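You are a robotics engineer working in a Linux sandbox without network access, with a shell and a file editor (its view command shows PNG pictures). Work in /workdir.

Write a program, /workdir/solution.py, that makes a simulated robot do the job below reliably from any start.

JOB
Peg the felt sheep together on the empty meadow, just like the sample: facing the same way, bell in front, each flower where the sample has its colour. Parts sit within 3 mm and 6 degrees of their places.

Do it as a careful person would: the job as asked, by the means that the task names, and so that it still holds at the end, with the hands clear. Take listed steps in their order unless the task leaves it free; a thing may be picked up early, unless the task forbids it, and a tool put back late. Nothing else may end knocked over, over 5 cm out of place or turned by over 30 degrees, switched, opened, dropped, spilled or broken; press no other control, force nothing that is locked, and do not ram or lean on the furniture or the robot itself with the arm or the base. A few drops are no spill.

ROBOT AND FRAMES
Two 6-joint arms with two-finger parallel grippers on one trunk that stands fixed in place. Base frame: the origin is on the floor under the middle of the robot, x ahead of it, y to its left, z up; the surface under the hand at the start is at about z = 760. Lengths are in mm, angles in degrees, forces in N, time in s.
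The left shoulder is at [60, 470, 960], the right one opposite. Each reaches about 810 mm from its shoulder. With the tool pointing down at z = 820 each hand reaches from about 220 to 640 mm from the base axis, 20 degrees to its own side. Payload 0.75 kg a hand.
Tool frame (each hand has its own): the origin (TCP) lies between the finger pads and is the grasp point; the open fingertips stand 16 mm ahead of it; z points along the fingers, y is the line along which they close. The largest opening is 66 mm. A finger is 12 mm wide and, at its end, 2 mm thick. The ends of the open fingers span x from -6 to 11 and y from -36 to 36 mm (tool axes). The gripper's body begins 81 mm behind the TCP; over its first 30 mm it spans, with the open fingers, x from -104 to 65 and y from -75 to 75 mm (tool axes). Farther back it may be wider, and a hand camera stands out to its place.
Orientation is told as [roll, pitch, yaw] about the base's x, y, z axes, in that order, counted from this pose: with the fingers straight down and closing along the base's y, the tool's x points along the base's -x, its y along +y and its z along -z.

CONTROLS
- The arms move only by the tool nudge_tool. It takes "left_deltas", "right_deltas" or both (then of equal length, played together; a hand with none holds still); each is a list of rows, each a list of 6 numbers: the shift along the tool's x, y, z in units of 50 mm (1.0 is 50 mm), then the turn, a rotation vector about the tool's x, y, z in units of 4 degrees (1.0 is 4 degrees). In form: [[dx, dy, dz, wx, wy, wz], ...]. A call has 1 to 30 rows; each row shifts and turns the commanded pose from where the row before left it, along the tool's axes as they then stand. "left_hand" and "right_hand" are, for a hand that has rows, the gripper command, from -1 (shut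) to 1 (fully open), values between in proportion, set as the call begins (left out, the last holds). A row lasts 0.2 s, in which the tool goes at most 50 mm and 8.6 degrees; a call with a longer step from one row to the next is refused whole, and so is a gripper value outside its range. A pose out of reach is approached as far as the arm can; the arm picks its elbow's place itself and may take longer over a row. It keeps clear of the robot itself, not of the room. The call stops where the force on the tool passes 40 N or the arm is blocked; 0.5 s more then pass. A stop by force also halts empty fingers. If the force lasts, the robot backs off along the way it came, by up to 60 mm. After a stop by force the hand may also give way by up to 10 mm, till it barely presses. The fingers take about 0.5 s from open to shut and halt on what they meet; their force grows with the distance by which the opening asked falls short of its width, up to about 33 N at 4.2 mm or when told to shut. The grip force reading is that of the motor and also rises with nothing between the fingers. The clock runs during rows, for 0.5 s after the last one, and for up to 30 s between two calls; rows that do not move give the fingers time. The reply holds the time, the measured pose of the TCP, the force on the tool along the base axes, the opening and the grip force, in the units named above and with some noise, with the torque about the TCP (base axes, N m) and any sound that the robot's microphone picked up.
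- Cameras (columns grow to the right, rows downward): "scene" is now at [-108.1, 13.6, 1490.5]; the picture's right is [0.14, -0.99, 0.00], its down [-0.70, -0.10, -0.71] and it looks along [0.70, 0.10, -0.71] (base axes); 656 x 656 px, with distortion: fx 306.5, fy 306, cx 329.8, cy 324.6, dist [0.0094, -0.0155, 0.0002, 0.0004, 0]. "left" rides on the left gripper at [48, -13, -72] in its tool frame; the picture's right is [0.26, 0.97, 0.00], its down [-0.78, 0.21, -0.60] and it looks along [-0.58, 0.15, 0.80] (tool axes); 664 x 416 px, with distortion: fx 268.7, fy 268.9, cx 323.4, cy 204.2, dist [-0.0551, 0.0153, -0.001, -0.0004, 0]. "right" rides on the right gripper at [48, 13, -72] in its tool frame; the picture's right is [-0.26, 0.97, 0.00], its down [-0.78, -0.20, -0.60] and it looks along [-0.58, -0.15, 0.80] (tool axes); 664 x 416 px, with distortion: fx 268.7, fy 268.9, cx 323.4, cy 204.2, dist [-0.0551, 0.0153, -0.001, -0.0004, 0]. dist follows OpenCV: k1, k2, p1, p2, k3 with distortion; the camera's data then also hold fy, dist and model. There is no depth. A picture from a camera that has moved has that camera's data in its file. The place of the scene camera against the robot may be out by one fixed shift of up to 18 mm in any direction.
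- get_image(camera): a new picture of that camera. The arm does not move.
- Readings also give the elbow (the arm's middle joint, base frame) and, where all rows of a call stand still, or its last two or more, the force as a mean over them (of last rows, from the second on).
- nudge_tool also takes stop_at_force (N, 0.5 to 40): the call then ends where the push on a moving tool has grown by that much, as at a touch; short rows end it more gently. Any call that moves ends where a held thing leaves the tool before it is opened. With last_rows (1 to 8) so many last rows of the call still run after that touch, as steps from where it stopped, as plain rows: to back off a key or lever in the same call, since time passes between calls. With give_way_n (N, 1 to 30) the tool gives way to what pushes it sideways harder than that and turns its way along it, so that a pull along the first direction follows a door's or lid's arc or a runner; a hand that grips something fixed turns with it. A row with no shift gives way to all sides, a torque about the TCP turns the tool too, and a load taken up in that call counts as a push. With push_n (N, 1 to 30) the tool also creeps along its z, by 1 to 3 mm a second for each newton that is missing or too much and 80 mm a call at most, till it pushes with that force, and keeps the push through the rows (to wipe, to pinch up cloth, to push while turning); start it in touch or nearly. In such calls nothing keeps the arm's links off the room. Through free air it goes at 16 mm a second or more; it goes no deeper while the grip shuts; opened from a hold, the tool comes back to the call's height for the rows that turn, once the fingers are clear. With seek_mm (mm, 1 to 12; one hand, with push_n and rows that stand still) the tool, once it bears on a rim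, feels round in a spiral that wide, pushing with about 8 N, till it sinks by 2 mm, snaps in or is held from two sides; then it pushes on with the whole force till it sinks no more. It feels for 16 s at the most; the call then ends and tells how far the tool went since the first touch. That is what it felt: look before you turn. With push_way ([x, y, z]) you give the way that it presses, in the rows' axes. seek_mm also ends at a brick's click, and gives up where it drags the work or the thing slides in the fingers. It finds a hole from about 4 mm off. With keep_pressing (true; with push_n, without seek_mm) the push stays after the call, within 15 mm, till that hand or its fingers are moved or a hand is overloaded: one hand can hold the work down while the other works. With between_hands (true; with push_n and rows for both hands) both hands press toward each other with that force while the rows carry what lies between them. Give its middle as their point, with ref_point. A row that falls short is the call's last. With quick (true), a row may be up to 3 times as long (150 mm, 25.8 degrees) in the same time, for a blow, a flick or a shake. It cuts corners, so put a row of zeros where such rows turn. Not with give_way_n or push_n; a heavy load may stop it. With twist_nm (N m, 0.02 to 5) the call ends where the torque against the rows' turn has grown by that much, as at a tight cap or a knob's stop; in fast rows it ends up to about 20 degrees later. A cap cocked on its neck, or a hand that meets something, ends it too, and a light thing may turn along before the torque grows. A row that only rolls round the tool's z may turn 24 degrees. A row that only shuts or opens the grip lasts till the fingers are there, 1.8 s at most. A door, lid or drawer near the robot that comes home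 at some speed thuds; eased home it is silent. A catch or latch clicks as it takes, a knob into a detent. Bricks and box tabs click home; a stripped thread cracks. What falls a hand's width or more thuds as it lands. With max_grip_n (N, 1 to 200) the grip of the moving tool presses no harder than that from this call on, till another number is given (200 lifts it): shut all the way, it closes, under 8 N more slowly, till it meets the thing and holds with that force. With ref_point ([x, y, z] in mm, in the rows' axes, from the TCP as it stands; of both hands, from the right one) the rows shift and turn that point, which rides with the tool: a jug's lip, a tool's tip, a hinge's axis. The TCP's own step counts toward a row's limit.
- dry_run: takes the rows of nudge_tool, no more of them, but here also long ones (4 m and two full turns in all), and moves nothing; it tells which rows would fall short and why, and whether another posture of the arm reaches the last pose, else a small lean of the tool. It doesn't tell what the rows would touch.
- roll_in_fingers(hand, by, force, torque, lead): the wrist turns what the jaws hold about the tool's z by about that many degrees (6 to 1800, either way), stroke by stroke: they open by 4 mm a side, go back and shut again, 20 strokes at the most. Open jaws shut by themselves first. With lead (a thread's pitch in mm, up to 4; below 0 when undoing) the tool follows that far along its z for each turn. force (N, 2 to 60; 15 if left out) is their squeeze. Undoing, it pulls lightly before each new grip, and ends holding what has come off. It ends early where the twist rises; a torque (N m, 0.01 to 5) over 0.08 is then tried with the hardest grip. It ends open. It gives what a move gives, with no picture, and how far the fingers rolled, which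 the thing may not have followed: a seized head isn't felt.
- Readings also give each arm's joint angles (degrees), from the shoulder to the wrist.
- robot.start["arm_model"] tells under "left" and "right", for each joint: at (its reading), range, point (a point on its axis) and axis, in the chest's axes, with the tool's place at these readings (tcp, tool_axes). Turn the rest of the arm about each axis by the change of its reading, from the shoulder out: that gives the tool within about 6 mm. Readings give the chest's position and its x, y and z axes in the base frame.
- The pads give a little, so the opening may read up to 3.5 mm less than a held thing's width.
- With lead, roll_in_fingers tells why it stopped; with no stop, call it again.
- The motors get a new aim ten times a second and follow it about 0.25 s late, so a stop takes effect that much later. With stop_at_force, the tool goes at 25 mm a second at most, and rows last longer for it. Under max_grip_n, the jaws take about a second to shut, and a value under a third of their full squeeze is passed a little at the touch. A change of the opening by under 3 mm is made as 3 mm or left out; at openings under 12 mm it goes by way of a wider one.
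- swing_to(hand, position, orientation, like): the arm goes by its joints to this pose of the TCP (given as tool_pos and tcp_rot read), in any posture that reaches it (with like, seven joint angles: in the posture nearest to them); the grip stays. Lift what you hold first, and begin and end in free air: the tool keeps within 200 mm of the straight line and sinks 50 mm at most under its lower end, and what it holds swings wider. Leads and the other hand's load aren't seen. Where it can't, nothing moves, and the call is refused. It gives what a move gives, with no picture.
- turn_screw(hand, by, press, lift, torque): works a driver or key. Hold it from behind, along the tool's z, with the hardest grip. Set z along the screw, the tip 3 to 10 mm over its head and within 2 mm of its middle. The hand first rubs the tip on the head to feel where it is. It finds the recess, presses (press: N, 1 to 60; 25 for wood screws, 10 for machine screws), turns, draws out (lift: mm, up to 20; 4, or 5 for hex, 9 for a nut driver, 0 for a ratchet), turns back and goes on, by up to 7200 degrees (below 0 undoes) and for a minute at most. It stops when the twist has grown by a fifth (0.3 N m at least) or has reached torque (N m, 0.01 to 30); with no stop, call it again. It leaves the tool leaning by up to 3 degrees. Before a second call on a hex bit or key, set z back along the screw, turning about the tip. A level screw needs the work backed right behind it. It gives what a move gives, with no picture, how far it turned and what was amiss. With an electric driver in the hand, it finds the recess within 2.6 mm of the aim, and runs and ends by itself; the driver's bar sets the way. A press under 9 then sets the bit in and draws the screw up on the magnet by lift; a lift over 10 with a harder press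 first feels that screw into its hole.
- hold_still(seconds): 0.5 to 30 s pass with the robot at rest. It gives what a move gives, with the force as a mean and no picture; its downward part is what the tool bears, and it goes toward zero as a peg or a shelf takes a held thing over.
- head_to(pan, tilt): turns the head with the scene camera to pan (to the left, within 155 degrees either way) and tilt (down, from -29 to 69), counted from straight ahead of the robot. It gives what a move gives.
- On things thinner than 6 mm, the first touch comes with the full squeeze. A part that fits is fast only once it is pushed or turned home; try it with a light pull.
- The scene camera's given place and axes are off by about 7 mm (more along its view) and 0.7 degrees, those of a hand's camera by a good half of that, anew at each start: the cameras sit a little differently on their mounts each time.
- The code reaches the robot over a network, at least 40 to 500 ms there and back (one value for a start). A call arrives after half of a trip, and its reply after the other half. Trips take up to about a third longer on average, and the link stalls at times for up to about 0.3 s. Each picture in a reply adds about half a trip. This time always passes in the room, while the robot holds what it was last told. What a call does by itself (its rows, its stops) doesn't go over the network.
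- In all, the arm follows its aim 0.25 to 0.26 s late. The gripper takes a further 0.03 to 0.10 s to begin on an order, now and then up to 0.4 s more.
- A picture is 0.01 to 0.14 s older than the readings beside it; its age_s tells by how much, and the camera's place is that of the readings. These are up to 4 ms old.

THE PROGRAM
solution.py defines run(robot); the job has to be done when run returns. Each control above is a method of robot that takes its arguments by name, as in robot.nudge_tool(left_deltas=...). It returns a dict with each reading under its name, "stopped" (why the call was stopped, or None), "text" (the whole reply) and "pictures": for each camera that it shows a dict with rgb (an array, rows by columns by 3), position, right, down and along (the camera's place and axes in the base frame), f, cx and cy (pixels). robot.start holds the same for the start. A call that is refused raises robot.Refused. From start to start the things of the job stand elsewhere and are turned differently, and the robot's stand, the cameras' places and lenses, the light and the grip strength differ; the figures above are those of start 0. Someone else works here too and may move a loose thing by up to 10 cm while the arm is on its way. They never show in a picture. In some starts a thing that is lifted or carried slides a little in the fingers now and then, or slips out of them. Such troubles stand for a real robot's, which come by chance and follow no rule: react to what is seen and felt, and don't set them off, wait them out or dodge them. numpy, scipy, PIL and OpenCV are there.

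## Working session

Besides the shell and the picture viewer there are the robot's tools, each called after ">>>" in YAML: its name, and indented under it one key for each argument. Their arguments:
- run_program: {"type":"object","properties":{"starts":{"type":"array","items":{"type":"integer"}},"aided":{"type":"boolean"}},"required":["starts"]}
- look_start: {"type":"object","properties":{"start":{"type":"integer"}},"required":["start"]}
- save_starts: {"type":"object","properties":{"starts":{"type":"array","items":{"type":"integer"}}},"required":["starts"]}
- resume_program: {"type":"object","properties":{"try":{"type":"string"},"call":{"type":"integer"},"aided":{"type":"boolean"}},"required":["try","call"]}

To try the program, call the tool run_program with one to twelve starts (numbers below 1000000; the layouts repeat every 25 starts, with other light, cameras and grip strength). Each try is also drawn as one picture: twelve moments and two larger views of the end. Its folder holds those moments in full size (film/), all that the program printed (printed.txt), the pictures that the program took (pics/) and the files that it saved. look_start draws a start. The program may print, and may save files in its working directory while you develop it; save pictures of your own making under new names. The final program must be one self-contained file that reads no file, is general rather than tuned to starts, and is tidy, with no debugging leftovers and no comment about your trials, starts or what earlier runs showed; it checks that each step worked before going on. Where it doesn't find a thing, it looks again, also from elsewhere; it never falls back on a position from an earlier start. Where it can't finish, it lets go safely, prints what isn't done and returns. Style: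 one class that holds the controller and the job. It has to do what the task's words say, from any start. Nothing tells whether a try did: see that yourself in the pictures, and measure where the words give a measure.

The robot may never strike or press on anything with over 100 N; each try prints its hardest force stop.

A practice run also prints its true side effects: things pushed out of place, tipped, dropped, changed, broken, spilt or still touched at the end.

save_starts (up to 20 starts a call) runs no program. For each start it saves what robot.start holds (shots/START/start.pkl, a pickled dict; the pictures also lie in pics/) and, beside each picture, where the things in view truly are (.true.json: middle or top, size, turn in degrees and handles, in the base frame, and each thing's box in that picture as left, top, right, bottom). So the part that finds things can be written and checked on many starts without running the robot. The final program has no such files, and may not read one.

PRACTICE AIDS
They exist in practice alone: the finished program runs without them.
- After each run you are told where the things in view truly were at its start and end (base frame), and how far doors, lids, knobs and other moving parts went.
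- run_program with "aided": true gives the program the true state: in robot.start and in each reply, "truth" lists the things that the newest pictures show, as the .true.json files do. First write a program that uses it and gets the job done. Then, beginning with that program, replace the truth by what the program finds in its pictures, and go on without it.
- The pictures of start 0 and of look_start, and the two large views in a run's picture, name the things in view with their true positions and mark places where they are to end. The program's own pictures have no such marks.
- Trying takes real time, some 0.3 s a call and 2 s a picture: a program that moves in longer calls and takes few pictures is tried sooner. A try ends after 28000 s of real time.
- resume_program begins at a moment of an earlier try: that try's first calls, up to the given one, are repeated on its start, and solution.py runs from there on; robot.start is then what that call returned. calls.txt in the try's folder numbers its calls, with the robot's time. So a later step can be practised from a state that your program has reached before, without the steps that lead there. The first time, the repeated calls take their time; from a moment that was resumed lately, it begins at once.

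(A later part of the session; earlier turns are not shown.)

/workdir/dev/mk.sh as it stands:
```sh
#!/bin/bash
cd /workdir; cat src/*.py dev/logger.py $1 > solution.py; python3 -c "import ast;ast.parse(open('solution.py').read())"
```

```bash
cd /workdir && cat src/a_geom.py src/b_shapes.py
```

```text
"""Peg the felt sheep together on the empty meadow, like the sample.

Lengths are in mm, angles in degrees, poses are 4 x 4 matrices in the base frame.
"""
import contextlib
import functools
import itertools
from types import SimpleNamespace as Record

import cv2
import numpy as np
from scipy import ndimage
from scipy.optimize import least_squares
from scipy.spatial import ConvexHull, KDTree
from scipy.spatial.transform import Rotation

TABLE = 760.0
HANDS = ("left", "right")
OTHER = {"left": "right", "right": "left"}
FULL_OPEN = 66.0


# ---------------------------------------------------------------- geometry

def shift(x=0.0, y=0.0, z=0.0):
    pose = np.eye(4)
    pose[:3, 3] = x, y, z
    return pose


def turn(axis, angle):
    """Rotation about one axis; an array of angles gives an array of poses."""
    angle = np.radians(angle)
    i, j = {"x": (1, 2), "y": (2, 0), "z": (0, 1)}[axis]
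    pose = np.zeros(np.shape(angle) + (4, 4)) + np.eye(4)
    pose[..., i, i] = pose[..., j, j] = np.cos(angle)
    pose[..., j, i] = np.sin(angle)
    pose[..., i, j] = -np.sin(angle)
    return pose


def twist(six):
    """Pose from a shift and a rotation vector."""
    pose = shift(*six[:3])
    pose[:3, :3] = Rotation.from_rotvec(np.radians(six[3:])).as_matrix()
    return pose


def untwist(pose):
    return np.r_[pose[:3, 3], np.degrees(Rotation.from_matrix(pose[:3, :3]).as_rotvec())]


def inv(pose):
    return np.linalg.inv(pose)


def carry(pose, points):
    """Points (n x 3) moved by one pose, or by each of an array of poses."""
    return np.asarray(points, float) @ np.swapaxes(pose[..., :3, :3], -1, -2) + (
        pose[..., None, :3, 3] if pose.ndim > 2 else pose[:3, 3])


def norm(vectors):
    return np.linalg.norm(vectors, axis=-1)


def wrap(angle):
    return (angle + 180.0) % 360.0 - 180.0


def heading(vector):
    return np.degrees(np.arctan2(vector[1], vector[0]))


def angle_between(a, b):
    return np.degrees(np.arccos(np.clip(np.sum(a * b, -1) / norm(a) / norm(b), -1, 1)))


def difference(pose, reference):
    """Shift and rotation, in base axes, that lead from the reference to the pose."""
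    return np.r_[pose[:3, 3] - reference[:3, 3], untwist(pose @ inv(reference))[3:]]


def blend(a, b, share):
    step = difference(b, a) * share
    return shift(*(a[:3, 3] + step[:3])) @ twist(np.r_[0, 0, 0, step[3:]]) @ shift(*-a[:3, 3]) @ a


def align(model, seen):
    """The level pose that lays the model's points best on those seen, and how far each is then off."""
    model, seen = (np.asarray(points, float)[:, :2] @ [1, 1j] for points in (model, seen))
    spin = np.exp(1j * np.angle(np.vdot(model - model.mean(), seen - seen.mean())))
    origin = seen.mean() - spin * model.mean()
    return shift(origin.real, origin.imag, TABLE) @ turn("z", np.angle(spin, True)), np.abs(origin + spin * model - seen)


def pointing(azimuth, lean, spin=0.0):
    """Tool orientation: the fingers lean from straight down toward the azimuth."""
    return turn("z", azimuth) @ turn("y", -np.asarray(lean)) @ turn("z", spin) @ turn("y", 180.0)


# ---------------------------------------------------------------- arm kinematics

def arm_geometry(start, hand):
    """Link lengths and joint ranges of a six-joint arm with a spherical wrist."""
    model = start["arm_model"][hand]
    points = np.array(model["point"]) + start["chest position"]
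    shoulder, elbow, wrist = points[1], points[3], points[5]
    bend = angle_between(elbow - shoulder, wrist - elbow) - model["at"][3]
    return Record(
        shoulder=shoulder, upper=norm(elbow - shoulder), fore=norm(wrist - elbow), crank=-bend,
        tool=norm(np.array(model["tcp"]) + start["chest position"] - wrist),
        sense=np.sign(model["axis"][0][2]), range=np.array(model["range"])[[0, 1, 3, 4, 5, 6]])


def forward(arm, joints):
    """Frames of the elbow, the wrist and the tool."""
    q = np.moveaxis(np.asarray(joints, float), -1, 0)
    elbow = (shift(*arm.shoulder) @ turn("z", arm.sense * q[0]) @ turn("y", q[1] + arm.crank)
             @ shift(z=arm.upper))
    wrist = elbow @ turn("y", q[2] - arm.crank) @ shift(z=arm.fore)
    tool = (wrist @ turn("z", arm.sense * q[3]) @ turn("y", q[4]) @ turn("z", arm.sense * q[5])
            @ shift(z=arm.tool))
    return elbow, wrist, tool


def inverse(arm, tool):
    """Joint angles with the elbow up and the wrist bent down; NaN where out of reach."""
    reach = tool[..., :3, 3] - arm.tool * tool[..., :3, 2] - arm.shoulder
    azimuth = np.degrees(np.arctan2(reach[..., 1], reach[..., 0]))
    with np.errstate(invalid="ignore"):
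        bend = np.arccos((norm(reach) ** 2 - arm.upper ** 2 - arm.fore ** 2) / (2 * arm.upper * arm.fore))
    upper = np.degrees(np.arctan2(norm(reach[..., :2]), reach[..., 2])
                       - np.arctan2(arm.fore * np.sin(bend), arm.upper + arm.fore * np.cos(bend)))
    bend = np.degrees(bend)
    rest = turn("y", -upper - bend) @ turn("z", -azimuth) @ tool
    return np.stack([
        arm.sense * azimuth, upper - arm.crank, bend + arm.crank,
        arm.sense * np.degrees(np.arctan2(rest[..., 1, 2], rest[..., 0, 2])),
        np.degrees(np.arccos(np.clip(rest[..., 2, 2], -1, 1))),
        arm.sense * np.degrees(np.arctan2(rest[..., 2, 1], -rest[..., 2, 0]))], -1)


def senses(path):
    """For each step of a path, the way in which each joint turns or has last turned."""
    ways = [np.zeros(6)]
    for step in np.diff(path, axis=0):
        ways.append(np.where(np.abs(step) > 0.004, np.sign(step), ways[-1]))
    return np.array(ways[1:])


def read_pose(reply, hand):
    roll, pitch, yaw = reply[hand + "_tcp_rot"]
    return (shift(*reply[hand + "_tool_pos"]) @ turn("z", yaw) @ turn("y", pitch) @ turn("x", roll)
            @ turn("y", 180.0))


def read_joints(arm, reply, hand):
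    """The joint angles that agree best with the rounded readings of both the joints and the tool."""
    joints = np.delete(reply[hand + "_joint angles"], 2)
    here, *moved = forward(arm, joints + np.r_[np.zeros((1, 6)), 0.01 * np.eye(6)])[2]
    weights = np.array([1, 1, 1, 0.7, 0.7, 0.7])
    rows = np.array([difference(pose, here) * weights / 0.01 for pose in moved]).T
    return joints + np.linalg.solve(rows.T @ rows + 2 * np.eye(6),
                                    rows.T @ (difference(read_pose(reply, hand), here) * weights))

# ---------------------------------------------------------------- shapes
# A shape is a list of convex pieces. A piece with a facing is a mark or a hole's mouth on another.

class Thing(Record):
    """A record that is equal to itself alone."""
    __eq__, __ne__, __hash__ = object.__eq__, object.__ne__, object.__hash__


def piece(points, stuff, facing=None, on=0, trust=1.0, like=None):
    points = np.array(points, float)
    centre = (points.min(0) + points.max(0)) / 2
    solid = facing is None
    return Record(points=points, stuff=stuff, like=like or stuff, on=on, trust=trust, solid=solid, cloud=None,
                  facing=None if solid else np.array(facing, float), centre=centre,
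                  radius=norm(points - centre).max(),
                  planes=np.unique(ConvexHull(points).equations.round(4), axis=0) if solid else None)


def ring(a, b=None, z=0.0, x=0.0, y=0.0, count=20):
    angle = np.linspace(0, 2 * np.pi, count, endpoint=False)
    grow = 2 / (1 + np.cos(np.pi / count))
    return np.c_[x + grow * a * np.cos(angle), y + grow * (b or a) * np.sin(angle), np.full(count, z)]


def turned(*profile, x=0.0, y=0.0):
    """Points of a round body from (height, radius) pairs."""
    return np.concatenate([ring(radius, z=z, x=x, y=y) for z, radius in profile])


def squared(*profile, x=0.0, y=0.0):
    """Points of a four-sided body from (height, half length, half width) triples."""
    return np.array([(x + i * a, y + j * b, z) for z, a, b in profile for i in (-1, 1) for j in (-1, 1)])


def ovoid(radii, centre=(0, 0, 0), power=2.0, count=140):
    k = np.arange(count) + 0.5
    z = 1 - 2 * k / count
    ways = np.c_[np.sqrt(1 - z * z) * np.cos(2.39996 * k), np.sqrt(1 - z * z) * np.sin(2.39996 * k), z]
    ways /= np.sum(np.abs(ways) ** power, 1)[:, None] ** (1 / power)
    return ways * (1 + 1.7 / count) * radii + centre


def place(shape, pose, doubt=(3, 3, 3, 3, 3, 3), floor=-np.inf):
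    """A shape at a pose that may be out by the doubt, in the axes of its pivot; what lies below the floor is hidden."""
    return Thing(shape=shape, pose=pose, doubt=np.array(doubt, float), pivot=shift(*shape[0].centre), floor=floor)


def squashed(shape, middle, axis, factor):
    """A shape pressed flatter along an axis."""
    return [piece(old.points + np.outer((old.points - middle) @ axis, axis) * (factor - 1),
                  old.stuff, old.facing, old.on, old.trust, old.like) for old in shape]


def cloud(thing):
    """Points spread over a thing's surface, in the base frame."""
    solids = [piece for piece in thing.shape if piece.solid]
    for piece in solids:
        if piece.cloud is None:
            gap = np.clip(piece.radius / 12, 3, 9)
            patches = []
            for corners in piece.points[ConvexHull(piece.points).simplices]:
                steps = int(norm(corners - np.roll(corners, 1, 0)).max() / gap * 1.5) + 1
                i, j = np.triu_indices(steps + 1)
                patches.append(np.c_[i, j - i, steps - j] @ corners / steps)
            points = np.concatenate(patches)
            piece.cloud = points[np.unique(np.round(points / gap), axis=0, return_index=True)[1]]
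    return carry(thing.pose, np.concatenate([piece.cloud for piece in solids]))


def clearance(shape, pose, points, enough=40.0):
    """Least distance between a shape at this pose and the points; below zero where they overlap."""
    local = carry(inv(pose), points)
    least = enough
    for piece in shape:
        if piece.solid:
            near = local[np.sum((local - piece.centre) ** 2, 1) < (piece.radius + max(least, 0)) ** 2]
            if len(near):
                least = min(least, (near @ piece.planes[:, :3].T + piece.planes[:, 3]).max(1).min())
    return least


def lowest(shape, poses):
    return (poses[..., 2, :3] @ np.concatenate([piece.points for piece in shape]).T).min(-1) + poses[..., 2, 3]


@functools.lru_cache(None)
def gripper(opening):
    """The gripper about the point between its fingers; the first four pieces are the fingers."""
    tip = [(x, y, FINGERTIP) for x in (-5, 5) for y in (0, 1.7)]
    middle = [(-16.3, 3, -16), (13.8, 3, -16), (-14, 15.5, -16), (11.4, 15.3, -16)]
    root = [(x, y, z) for x, z in ((-33, -52), (-27, -82), (33, -45), (27, -82)) for y in (5, 29)]
    fingers = [piece((np.array(points) + [0, opening / 2, 0]) * [1, side, 1], stuff, like="finger")
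               for side in (1, -1) for points, stuff in ((tip + middle, "finger"), (middle + root, None))]
    return fingers + GRIPPER_BODY


FINGERTIP = 16.0
GRIPPER_BODY = [piece(points, None, like="finger") for points in (
    squared((-81, 33, 76), (-112, 40, 76), x=-3),
    squared((-112, 30, 28), (-220, 34, 34), x=-3),
    squared((-62, 14, 24), (-98, 20, 24), x=48),
    squared((-106, 12, 24), (-125, 38, 24), (-162, 38, 24), x=-70) + np.repeat([[-25, 0, 0], [0, 0, 0]], [4, 8], 0))]
FOREARM = [piece(turned((-330, 42), (30, 42)), None, like="finger")]
UP, DOWN = (0, 0, 1), (0, 0, -1)
LEG_HOLES = [(8 + i * 19, 14 + j * 11) for i in (-1, 1) for j in (-1, 1)]
FLOWER_HOLES = [(-54, -12), (-24, -35), (14, -38), (48, -25)]
MEADOW_TOP = 20.0
MEADOW = [
    piece(np.r_[ring(68.6, 51, z=MEADOW_TOP, count=40), ring(70.1, 52.5, z=17.9, count=40)], "grass", trust=0.2),
    piece(np.r_[ring(75, 57, count=30), ring(75, 57, z=16, count=30)], None, like="bark")
] + [piece(ring(radius, z=MEADOW_TOP, x=x, y=y), "not grass", UP)
     for holes, radius in ((LEG_HOLES, 6.0), (FLOWER_HOLES, 3.45)) for x, y in holes]


def mark(stuff, centre, azimuth, rise, points, on=0, trust=1.0):
    """A flat mark on a piece, looking toward this azimuth and this high above the level."""
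    frame = shift(*centre) @ turn("z", azimuth) @ turn("y", 90 - rise)
    return piece(carry(frame, points), stuff, frame[:3, 2], on, trust)


def on_skull(points):
    """These points, lifted or lowered onto the top of the head."""
    inside = 1 - np.sum(((points[:, :2] - SKULL_CENTRE[:2]) / SKULL_RADII[:2]) ** 2, 1)
    return np.c_[points[:, :2], SKULL_CENTRE[2] + SKULL_RADII[2] * np.sqrt(inside)]


def flower(colour):
    petal = ovoid((4.2, 4.7, 4.2), (7.5, 0, 37.4), count=50)
    return [piece(turned((0, 2.4), (0.8, 2.9), (36, 2.9)), "stem")] + [
        piece(carry(turn("z", angle), petal), colour, trust=0.4) for angle in range(0, 360, 60)
    ] + [piece(ovoid((5, 5, 4.5), (0, 0, 38.5), count=50), None, like=colour)]


NECK, TAIL = -27.6, 32.5
SKULL_CENTRE, SKULL_RADII = np.array([3.9, 0, 15.9]), np.array([24.3, 18.2, 19.1])
CROWN, EAR_SLOT = -2.0, (12.9, 9.6)
LEG = [piece(turned((0, 3.8), (2.6, 5.5), (53.4, 5.5), (56, 3.8)), "black")]
BODY, STANDING_BODY = ([
    piece(ovoid((44.1, 27.6, 22.2), (0, 0, 21.2), 3.9, 200), "wool", trust=0.15),
    piece(squared((46, 4.4, 4.4), (69.6, 4.4, 4.4), (70.5, 3.8, 3.8), x=NECK), "peg", trust=peg_trust),
    piece(turned((40, 14), (46, 14), x=NECK), None, like="wool"),
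    mark("pit", (TAIL, 0, 42.5), 0, 78, ring(3.3, count=12))] for peg_trust in (0.25, 1.0))
COLLAR = [
    piece(turned((0, 14), (1, 15), (7.7, 15), (8.7, 14)), "red", trust=0.5),
    piece(ovoid((4, 4, 4), (-18.6, 0, 4.5), count=80), "gold"),
    piece(squared((8.7, 4.7, 4.7)), "pit", UP)]
HEAD = [
    piece(np.maximum(ovoid(SKULL_RADII, SKULL_CENTRE), [-99, -99, 0]), "black", trust=0.4),
    piece(np.r_[ovoid((5.5, 9.8, 10.3), (-21.7, 0, 10.2)), ovoid((12.4, 14.4, 12.9), (-8.7, 0, 13.9))],
          "black", trust=0.4),
    piece(on_skull(ring(3.3, x=CROWN, count=12)), "pit", (-0.2, 0, 1)),
    mark("skin", (-26.9, 0, 13.8), 180, 20, ring(4.4, count=12), on=1)
] + [piece(on_skull(squared((0, 4.2, 2.5), x=EAR_SLOT[0], y=side * EAR_SLOT[1])), "pit", (0.1, 0.6 * side, 0.8))
     for side in (1, -1)
     ] + [mark("white", (-10.4, 12.1 * side, 23.2), 123 * side, 24, ring(4.6, count=12)) for side in (1, -1)]
EAR = [
    piece(carry(shift(0, 11.8, 14.3) @ turn("x", -3.3), ovoid((7.8, 14.6, 5.0), power=2.2)), "black", trust=0.6),
    piece(squared((0, 3.3, 1.4), (1.3, 3.9, 2.0), (14, 3.9, 2.0)), "black"),
    mark("skin", (0, 14.7, 18.3), 90, 86.7, ring(9.4, 4.1, count=16))]
TUFT = [
    piece(ovoid((9.7, 9.7, 9.2), (0, 0, 19.7)), "wool", trust=0.2),
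    piece(turned((0, 2.4), (0.8, 2.9), (14, 2.9)), "peg")]
COLOURS = ("yellow", "pink", "blue", "orange")
SHAPES = dict(leg=LEG, body=BODY, collar=COLLAR, head=HEAD, ear=EAR, tuft=TUFT,
              **{colour: flower(colour) for colour in COLOURS})
SIGN = [piece(squared((0, 45, 18.3), (36, 45, 0.5)), "wool", trust=0.5)]
RACK_TOP, RACK_FLOOR = 14.0, 4.0
RACK_WIDE_HOLES = [(x, y) for x in (0, 38) for y in (-20, 20)]
RACK_FLOWER_HOLES = [(x, y) for x in (117, 159) for y in (-20, 20)]
RACK_NARROW_HOLES = [(75, -20), (75, 20)] + RACK_FLOWER_HOLES
RACK = [piece(squared((0, 114, 40), (RACK_TOP, 114, 40), x=60), None, like="rack")] + [
    piece(ring(radius, z=RACK_TOP, x=x, y=y), "pit", UP)
    for holes, radius in ((RACK_WIDE_HOLES, 6.0), (RACK_NARROW_HOLES, 3.45)) for x, y in holes]
RACKED = ("leg",) + COLOURS
PEGGED = RACKED + ("tuft",)

# For each kind of part: the stuff, middle and radius of its main blob, the turn about its axis after which it looks
# the same (0: any), the force it is gripped with, and the pitch and roll in which it usually rests or may fall.
KINDS = dict(
    body=Record(stuff="wool", middle=(0, 0, 21), radius=28, period=360, squeeze=20,
                usual=[(0, 0)], fallen=[(0, 90), (0, -90), (90, 0), (-90, 0), (-155, 0)]),
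    **{colour: Record(stuff=colour, middle=(0, 0, 37), radius=10, period=60, squeeze=6,
                      usual=[(0, 0)], fallen=[(0, 78), (180, 0)]) for colour in COLOURS},
    collar=Record(stuff="red", middle=(0, 0, 5), radius=14, period=360, squeeze=8, usual=[(0, 0)], fallen=[(0, 90)]),
    head=Record(stuff="black", middle=(0, 0, 15), radius=18, period=360, squeeze=15, usual=[(0, 0)],
                fallen=[(0, 90), (0, -90), (0, 180), (-20, 0), (0, 45), (0, -45), (0, 135), (0, -135)]),
    leg=Record(stuff="black", middle=(0, 0, 32), radius=6, period=0, squeeze=20, usual=[(0, 0)], fallen=[(90, 0)]),
    ear=Record(stuff="black", middle=(0, 10, 13), radius=9, period=360, squeeze=8,
               usual=[(12.6, -28.4), (-12.6, -28.4)], fallen=[(73, 0), (-73, 0), (180, 0)]),
    tuft=Record(stuff="wool", middle=(0, 0, 19.7), radius=9, period=0, squeeze=6, usual=[(0, 0)], fallen=[(70, 0)]))


def resting(kind, tilts, spot, level, step=20):
    """Poses in which a part of this kind may rest on a level with its main blob over a spot."""
    info, poses = KINDS[kind], []
    for pitch, roll in tilts:
        period = info.period if (pitch, roll) in ((0, 0), (180, 0)) else 360
        for yaw in np.arange(0, max(period, 1), step):
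            pose = turn("z", yaw) @ turn("x", roll) @ turn("y", pitch)
            poses.append(shift(*(spot[:2] - carry(pose, info.middle)[:2]), level - lowest(SHAPES[kind], pose)) @ pose)
    return poses


def merged(things, frame):
    """One shape, in this frame, made of several things; what lies below their floors is cut off."""
    shape = []
    for thing in things:
        first = len(shape)
        for old in thing.shape:
            points = carry(thing.pose, old.points)
            if old.solid and points[:, 2].max() > thing.floor + 1:
                points[:, 2] = np.maximum(points[:, 2], thing.floor - 2)
            facing = None if old.solid else frame[:3, :3].T @ thing.pose[:3, :3] @ old.facing
            shape.append(piece(carry(inv(frame), points), old.stuff, facing, old.on + first, old.trust, old.like))
    return shape


def move_with(things, pose):
    """Let the first of these things go to this pose, and the others with it."""
    motion = pose @ inv(things[0].pose)
    for thing in things:
        thing.pose = motion @ thing.pose


def new_seat(kind, base, offset, depth, peck=3.5, tip=(0, 0, 0)):
    """A place for a part: its pose on a base, how deep it goes, how deep it is tried, and where its peg or hole is."""
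    return Thing(kind=kind, base=base, offset=offset, depth=depth, peck=peck, tip=np.array(tip, float), part=None, tries=0)


def sheep_seats(ground, colours, facing):
    """The seats of all parts on the seat that holds the meadow, in stages; within a stage the order is free."""
    body = new_seat("body", ground, shift(*np.mean(LEG_HOLES, 0), 50.7) @ turn("z", facing), 12, 5)
    head = new_seat("head", body, shift(NECK - 10, 0, 54.5), 16, 4, (10, 0, 0))
    return [[*(new_seat("leg", ground, shift(*hole, 6), 14) for hole in LEG_HOLES),
             *(new_seat(colour, ground, shift(*hole, 6), 14) for colour, hole in zip(colours, FLOWER_HOLES))],
            [body], [new_seat("tuft", body, shift(TAIL, 0, 32), 10.5)],
            [new_seat("collar", body, shift(NECK, 0, 45.5), 25, 5)], [head],
            [new_seat("ear", head, shift(EAR_SLOT[0], side * EAR_SLOT[1], 22.7) @ turn("z", 90 - 90 * side), 8)
             for side in (1, -1)],
            [new_seat("tuft", head, shift(CROWN, 0, 22), 12)]]


def seat_pose(seat):
    """Where a seat's part belongs, going by the nearest part below it that is there."""
    return (seat.base.part.pose if seat.base.part else seat_pose(seat.base)) @ seat.offset


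def stand_in(seat):
    return place(SHAPES[seat.kind], seat_pose(seat))


def symmetries(kind):
    """The turns about its axis after which a part looks the same."""
    return turn("z", np.arange(0, 360, KINDS[kind].period or 15))


def mouth(seat, height=0.0):
    """The place where a part's peg or hole first meets its seat, or this high above it."""
    return carry(seat_pose(seat), seat.tip + [0, 0, seat.depth + height])


def seat_floor(seat):
    """The height below which a seated part is hidden."""
    return seat_pose(seat)[2, 3] + seat.depth + 2 if seat.kind in PEGGED + ("ear",) else -np.inf


def seat_error(seat, pose):
    """How far, in mm and in degrees, a part at this pose is from its seat."""
    error = inv(seat_pose(seat)) @ pose
    keyed = KINDS[seat.kind].period == 360
    middle = np.array(KINDS[seat.kind].middle) * (0.5 if seat.kind in COLOURS else 1)
    return norm(carry(error, middle) - middle), norm(untwist(error)[3:]) if keyed else angle_between(error[:3, 2], UP)


def sits_well(seat, pose, leeway=1.0):
    """Whether a part at this pose is in its seat, as far as pictures tell; an ear has play in its slot."""
    distance, angle = seat_error(seat, pose)
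    return distance < 3.5 * leeway and angle < (13 if seat.kind == "ear" else 9) * leeway


def grasp_set(kind):
    """Poses of the tool on a part, with their widths and costs.

    A contact is a point between the pads, the azimuths toward which the tool may lean, the width, a cost, and the
    places of the point on the pads: how far from their tips and how far below their middle."""
    every = range(0, 360, 15)
    contacts = {
        "leg": [((0, 0, 47), every, 11, 0, ((11, 0), (6, 0), (3.5, 0)))],
        "flower": [((0, 0, 37.4), range(0, 360, 60), 22, 0, ((9, 0), (5, 0))),
                   ((0, 0, 37.4), range(30, 360, 60), 23.4, 0.5, ((9, 0), (5, 0)))],
        "body": [((x, 0, 24), (0, 180), 55, abs(x) / 30, ((14, 0),)) for x in (0, -10, 10)],
        "collar": [((0, 0, 4.4), [a for a in every if abs(a % 180 - 90) > 35], 30, 0, ((3, 0), (3, 3))),
                   ((0, 0, 4.4), (60, 120, 240, 300), 30, 1.0, ((3, 0), (3, 3))),
                   ((-3.8, 0, 4.4), (90, 270), 37.6, 1.5, ((3, 0), (3, 3)))],
        "head": [((4, 0, 17), (0, 180), 36, 0, ((11, 0), (6, 0))),
                 ((4, 0, 17), (12, -12, 168, 192), 36.5, 0.6, ((11, 0), (6, 0))),
                 ((0.5, 0, 13), (90, 270), 55, 1.0, ((8, 0),))],
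        "ear": [((0, 9.5, 14.4), (90, 270), 15.6, 0, ((6, 0), (3.5, 0), (3, 2.5))),
                ((0, 10, 14.4), (75, 105, 255, 285), 16.5, 0.6, ((6, 0), (3.5, 0), (3, 2.5))),
                ((0, 11.8, 14.3), (0, 180, 10, -10, 170, 190), 29, 1.0, ((3, 0), (3, 2.5), (3, -2.5)))],
        "tuft": [((0, 0, 19.7), every, 19.4, 0, ((6.5, 0), (4, 0)))],
    }["flower" if kind in COLOURS else kind]
    rows = [(shift(*point) @ pointing(azimuth, lean) @ shift(-rise, 0, bite - FINGERTIP), point, width,
             cost + 0.3 * pads.index((bite, rise)))
            for point, azimuths, width, cost, pads in contacts
            for azimuth, lean, (bite, rise) in itertools.product(azimuths, range(0, 180, 5), pads)]
    if kind == "ear":
        for (pitch, roll), azimuth, lean in itertools.product(KINDS[kind].usual, every, range(0, 70, 10)):
            level = turn("y", -pitch) @ turn("x", -roll) @ pointing(azimuth, lean)
            rows.append((shift(0, 11, 14) @ level @ shift(-2, 0, 4 - FINGERTIP), (0, 11, 14),
                         np.ptp(EAR[0].points @ level[:3, 1]), 2.0))
    rows += [(pose @ turn("z", 180), *rest) for pose, *rest in rows]
    return Record(**dict(zip(("pose", "point", "width", "cost"), map(np.array, zip(*rows)))))


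GRASPS = {kind: grasp_set(kind) for kind in KINDS}


# ---------------------------------------------------------------- room for the gripper

CELL, MARGINS = 0.5, (0.5, 1.5, 3.0, 5.5, 10.0, 15.0)
HOP = 2.5


def relief(things):
    """Maps of how high these things stand, each grown by one of the margins."""
    solids = [(carry(thing.pose, piece.points)[:, :2], piece.planes @ inv(thing.pose))
              for thing in things for piece in thing.shape if piece.solid]
    corners = np.concatenate([points for points, _ in solids])
    origin = corners.min(0) - 20
    heights = np.zeros(((corners.max(0) + 20 - origin) / CELL).astype(int), np.float32)
    for points, planes in solids:
        window = tuple(slice(int(span.min()), int(span.max()) + 1) for span in (points - origin).T / CELL)
        slope = np.where(np.abs(planes[:, 2]) < 1e-6, 1e-6, planes[:, 2])
        levels = -((origin + CELL * (np.stack(np.mgrid[window], -1) + 0.5)) @ planes[:, :2].T + planes[:, 3]) / slope
        top, bottom = levels[..., slope > 0].min(-1), levels[..., slope < 0].max(-1)
        heights[window] = np.maximum(heights[window], top * (top > bottom))
    maps = [heights]
    for step in np.diff(MARGINS, prepend=0):
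        disc = cv2.getStructuringElement(cv2.MORPH_ELLIPSE, (round(2 * step / CELL) + 1,) * 2)
        maps.append(cv2.dilate(maps[-1], disc) + np.float32(step))
    return Record(origin=origin, maps=np.stack(maps[1:], -1))


def headroom(land, points):
    """For each margin, how far a set of points could sink before it comes that near to the things of a relief."""
    size, points = land.maps.shape, np.moveaxis(points, -2, 0).astype(np.float32)
    rows, columns = (np.clip(((points[..., k] - land.origin[k]) / CELL).astype(int), 0, size[k] - 1) for k in (0, 1))
    return (points[..., 2:] - land.maps.reshape(-1, size[2]).take(rows * size[1] + columns, 0)).min(0)


def thinned(shape, gap):
    points = cloud(place(shape, np.eye(4)))
    return points[np.unique(np.round(points / gap), axis=0, return_index=True)[1]]


FINGER_POINTS = np.r_[np.linspace((-5, 0, FINGERTIP), (5, 0, FINGERTIP), 5),
                      np.linspace((-5, 1.7, FINGERTIP), (5, 1.7, FINGERTIP), 5),
                      [point for point in thinned(gripper(0)[:1], 3) if point[2] > 5],
                      [point for point in thinned(gripper(0)[:1], 6) if point[2] <= 5], thinned(gripper(0)[1:2], 14)]
BODY_POINTS = thinned(GRIPPER_BODY, 18)
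OUTER_POINTS = np.concatenate([piece.points for piece in gripper(FULL_OPEN)])
BASE_EDGE, BASE_MARGIN = (150.0, 800.0), 42.0


def base_gap(poses):
    """How much farther the gripper is from the robot's base than the robot demands."""
    near = poses[..., 0, 3] < 380
    gap = np.full(near.shape, 99.0)
    gap[near] = norm(np.maximum(carry(poses[near], OUTER_POINTS)[..., ::2] - BASE_EDGE, 0)).min(-1) - BASE_MARGIN
    return gap


def finger_points(poses, openings):
    points = FINGER_POINTS + np.multiply.outer(openings, [[0, 0.5, 0]])
    return carry(poses, np.concatenate([points, points * [1, -1, 1]], -2))


def withdrawn(poses, distance):
    """The tool raised by a distance, in the plane of its pads."""
    up = np.array(UP) - poses[..., :3, 1] * poses[..., 2:3, 1]
    moved = poses.copy()
    moved[..., :3, 3] += distance * up / norm(up)[..., None]
    return moved


def room_cost(land, poses, widths, play, spare=0.0):
    """What it costs that things are near the gripper as it holds these widths and opens by the play.

    It may stay higher by up to the spare; how much higher it has to stay is given too."""
    opened = np.minimum(widths + play, FULL_OPEN)
    points = np.concatenate([finger_points(poses, widths - 2), finger_points(poses, opened),
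                             finger_points(withdrawn(poses, 14), opened)], -2)
    fingers, body = headroom(land, points)[..., :4], headroom(land, carry(poses, BODY_POINTS))[..., 3:]
    short = -np.minimum(np.minimum(fingers[..., 0], body[..., 0]), np.minimum(points[..., 2].min(-1) - TABLE - 0.4, 0))
    near = -np.concatenate([fingers[..., 1:], body[..., 1:]], -1) - short[..., None]
    cost = np.clip(near / np.diff(MARGINS), 0, 1) @ [0.8, 0.5, 0.2, 1.0, 0.4] + 2.5 * short / max(spare, 1)
    return np.where(short <= spare, cost, np.inf), short


def hop_cost(seat):
    """What it costs to put a part down on its way; the more, the more often that has been done for this seat."""
    return HOP + max(seat.tries - 2, 0)


def best_way(part, costs, detours=None):
    """The hand and the grasp that cost least."""
    hand, k = np.unravel_index(np.argmin(costs), costs.shape)
    grasps = GRASPS[part.kind]
    return Record(part=part, hand=HANDS[hand], pose=grasps.pose[k], point=grasps.point[k], width=grasps.width[k],
                  cost=costs[hand, k], detours=detours)
```

```bash
cd /workdir && bash dev/mk.sh dev/trace.py && wc solution.py && cp -r src /tmp/src_023 && cat dev/trace.py
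```

```text
  2063  12845 110820 solution.py
import time,traceback
NOTES=open('notes.txt','w')
def say(*a): print(*a,file=NOTES,flush=True)
def lean(P): return angle_between(P[:3,2],np.array(DOWN))
def hook(name,after=None,before=None):
    old=getattr(SheepBuilder,name)
    def new(b,*a,**k):
        if before: before(b,*a)
        r=old(b,*a,**k)
        if after: after(b,r,*a)
        return r
    setattr(SheepBuilder,name,new)
def _look(b,v,hand): v.index=sum(t.startswith('pic') for t,_ in b.robot.log)-1;b.lastview=v
hook('look',_look)
def T_(b): return f"[t{b.robot.last['t']:.0f} c{len(b.robot.log)}]"
def keep(b):
    r=b.robot;b.robot=None;lv=b.__dict__.pop('lastview',None);s=dumps(b);b.robot=r;b.lastview=lv
    r.states.append((len(r.log),s))
def _adv(b,seat): keep(b);b.robot.save();say(T_(b),'SEAT',seat.kind,b.seats.index(seat),'try',seat.tries)
hook('advance',before=_adv)
hook('pick',before=lambda b,w:say(T_(b),' pick',w.part.kind,w.hand,f'lean {lean(w.pose):.0f}/{lean(w.part.pose@w.pose):.0f} w {w.width:.1f} cost {w.cost:.1f}','rest' if w.detours else '',w.part.pose[:3,3].round()),after=lambda b,r,w:r or say('  moved'))
_rec=recognise
def recognise(views,shape,poses,scene,*a,**k):
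    r=_rec(views,shape,poses,scene,*a,**k);recognise.last=r;return r
_spot=SheepBuilder.spot
def spot(b,views,part,*a):
    p=part.pose
    try: _spot(b,views,part,*a)
    finally:
        f=recognise.last;say(f'  spot r {f.rating:.2f} m {f.match:.2f} n {f.count}',difference(f.pose,p).round(1));snap(b.robot,'spot '+part.kind,views,[f],b.scene_round(p[:3,3],part),(p@part.pivot)[:3,3])
SheepBuilder.spot=spot
def _grip(b,r,hand,opening):
    if opening==0: say(T_(b),'  grip',b.arms[hand].opening,b.robot.last[hand+'_grip_force'],'F',b.robot.last[hand+'_force'],'q',b.arms[hand].joints.round())
    elif abs(b.arms[hand].opening-min(opening,66))>2: say('  open',opening,b.arms[hand].opening)
hook('grip',_grip)
def _hold0(b,hand): b.h0=b.arms[hand].holds.in_hand
def _hold(b,r,hand):
    p=b.arms[hand].holds;say('  hold',untwist(inv(p.pivot)@inv(b.h0)@p.in_hand@p.pivot).round(1),b.arms[hand].opening);snap(b.robot,'hold '+p.kind,[b.lastview],[p],[],(p.pose@p.pivot)[:3,3])
hook('check_hold',_hold,_hold0)
hook('held_way',lambda b,w,*a:say(f'  onward {w.cost:.1f}',hasattr(w,'land') and (untwist(w.rest.pose).round(),bool(w.rest.seat))))
def _meas0(b,hand,seat,part): b.m0=(seat_pose(seat),getattr(part,'in_hand',None));b.cur=(seat,part)
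def truth_of(b,kind): return [(t['centre'],t['yaw'],t['tilt']) for t in (b.robot.truth or []) if kind in t['name']]
def _meas(b,views,hand,seat,part):
    held=b.arms[hand].holds;rel=untwist(inv(seat_pose(seat)@shift(*seat.tip)@shift(z=seat.depth*bool(held)))@part.pose@shift(*seat.tip))
    say(T_(b),f'  meas w {fit0.whole:.2f} m {part.match:.2f} n {part.count} seat',difference(seat_pose(seat),b.m0[0]).round(1),*(['hand',untwist(inv(part.pivot)@inv(b.m0[1])@part.in_hand@part.pivot).round(1)] if held else []),'rel',rel.round(1))
    snap(b.robot,('meas ' if held else 'left ')+part.kind,views,[seat.base.part,part]+[t for t in b.group_of(seat) if t is not seat.base.part and t is not part],[],mouth(seat,8))
hook('measure',_meas,_meas0)
def _edge(b,r,hand,point,targets,*a):
    say('   edge',(carry(b.tool_at(hand),point)-targets[-1]).round(1),'dz',round(targets[-1][2]-targets[0][2],1),'F',b.robot.last[hand+'_force'])
hook('edge',_edge)
def _rub0(b,*a): b.c0=len(b.robot.log)
hook('rub',lambda b,r,hand,seat,*a:say('   RUB',seat.kind,a,'calls',len(b.robot.log)-b.c0-2,b.tip_offset(hand,seat).round(1),'F',b.robot.last[hand+'_force'],'sag',b.arms[hand].sag.round(1)),_rub0)
hook('insert',lambda b,r,hand,seat,sym:say('  DONE',seat.kind,np.round(seat_error(seat,b.cur[1].pose),1),f'm {b.cur[1].match:.2f}'))
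hook('viewpoint',lambda b,r,*a:r is None and say('  NOVIEW'))
hook('lower',lambda b,r,h,s,g:say('   lower',round(g,1),b.tip_offset(h,s).round(1),r))
def _d0(b,*a): b.t0=time.time()
hook('detours',lambda b,r,*a:say(f'  detours {len(r.rests)} best {r.values.min(initial=99):.1f} in {time.time()-b.t0:.0f}s'),_d0)
_fit0=fit
def fit(views,things,others=(),searches=(8,4,2.5,2),rig=None):
    _fit0(views,things,others,searches,rig)
    if searches==(14,8,4): fit0.whole=things[0].match
fit0=Record(whole=0)
hook('let_go',before=lambda b:say(T_(b),'LETGO',{h:(a.opening,bool(a.holds)) for h,a in b.arms.items()}))
def _stock(b,views,*a):
    say(T_(b),'STOCK',''.join('#' if s.part else '.' for s in b.seats),[(p.kind,round(getattr(p,'rating',0),2)) for p in b.loose if getattr(p,'rating',0)<.5],'missing',[k for k in KINDS if b.wanted(k)>0]);b.robot.save()
hook('take_stock',_stock)
_ti=Trouble.__init__
def _tinit(s,*a): _ti(s,*a);say('TROUBLE',*a)
Trouble.__init__=_tinit
class Quit(BaseException): pass
LIMIT=3
def _att(b,*a):
    if sum(s.tries for s in b.seats)-sum(bool(s.part) for s in b.seats)>LIMIT+4: raise Quit
hook('attempt',before=_att)
_run=run;_print=print
def run(robot):
    global print
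    R=Logged(robot);t0=time.time()
    print=lambda *a,**k:_print(*a,**k) if k else _print(*a,file=NOTES,flush=True)
    try: _run(R)
    except Quit: say('QUIT')
    except Exception: say(traceback.format_exc())
    finally: say('END',R.last['t'],time.time()-t0);R.save()
```

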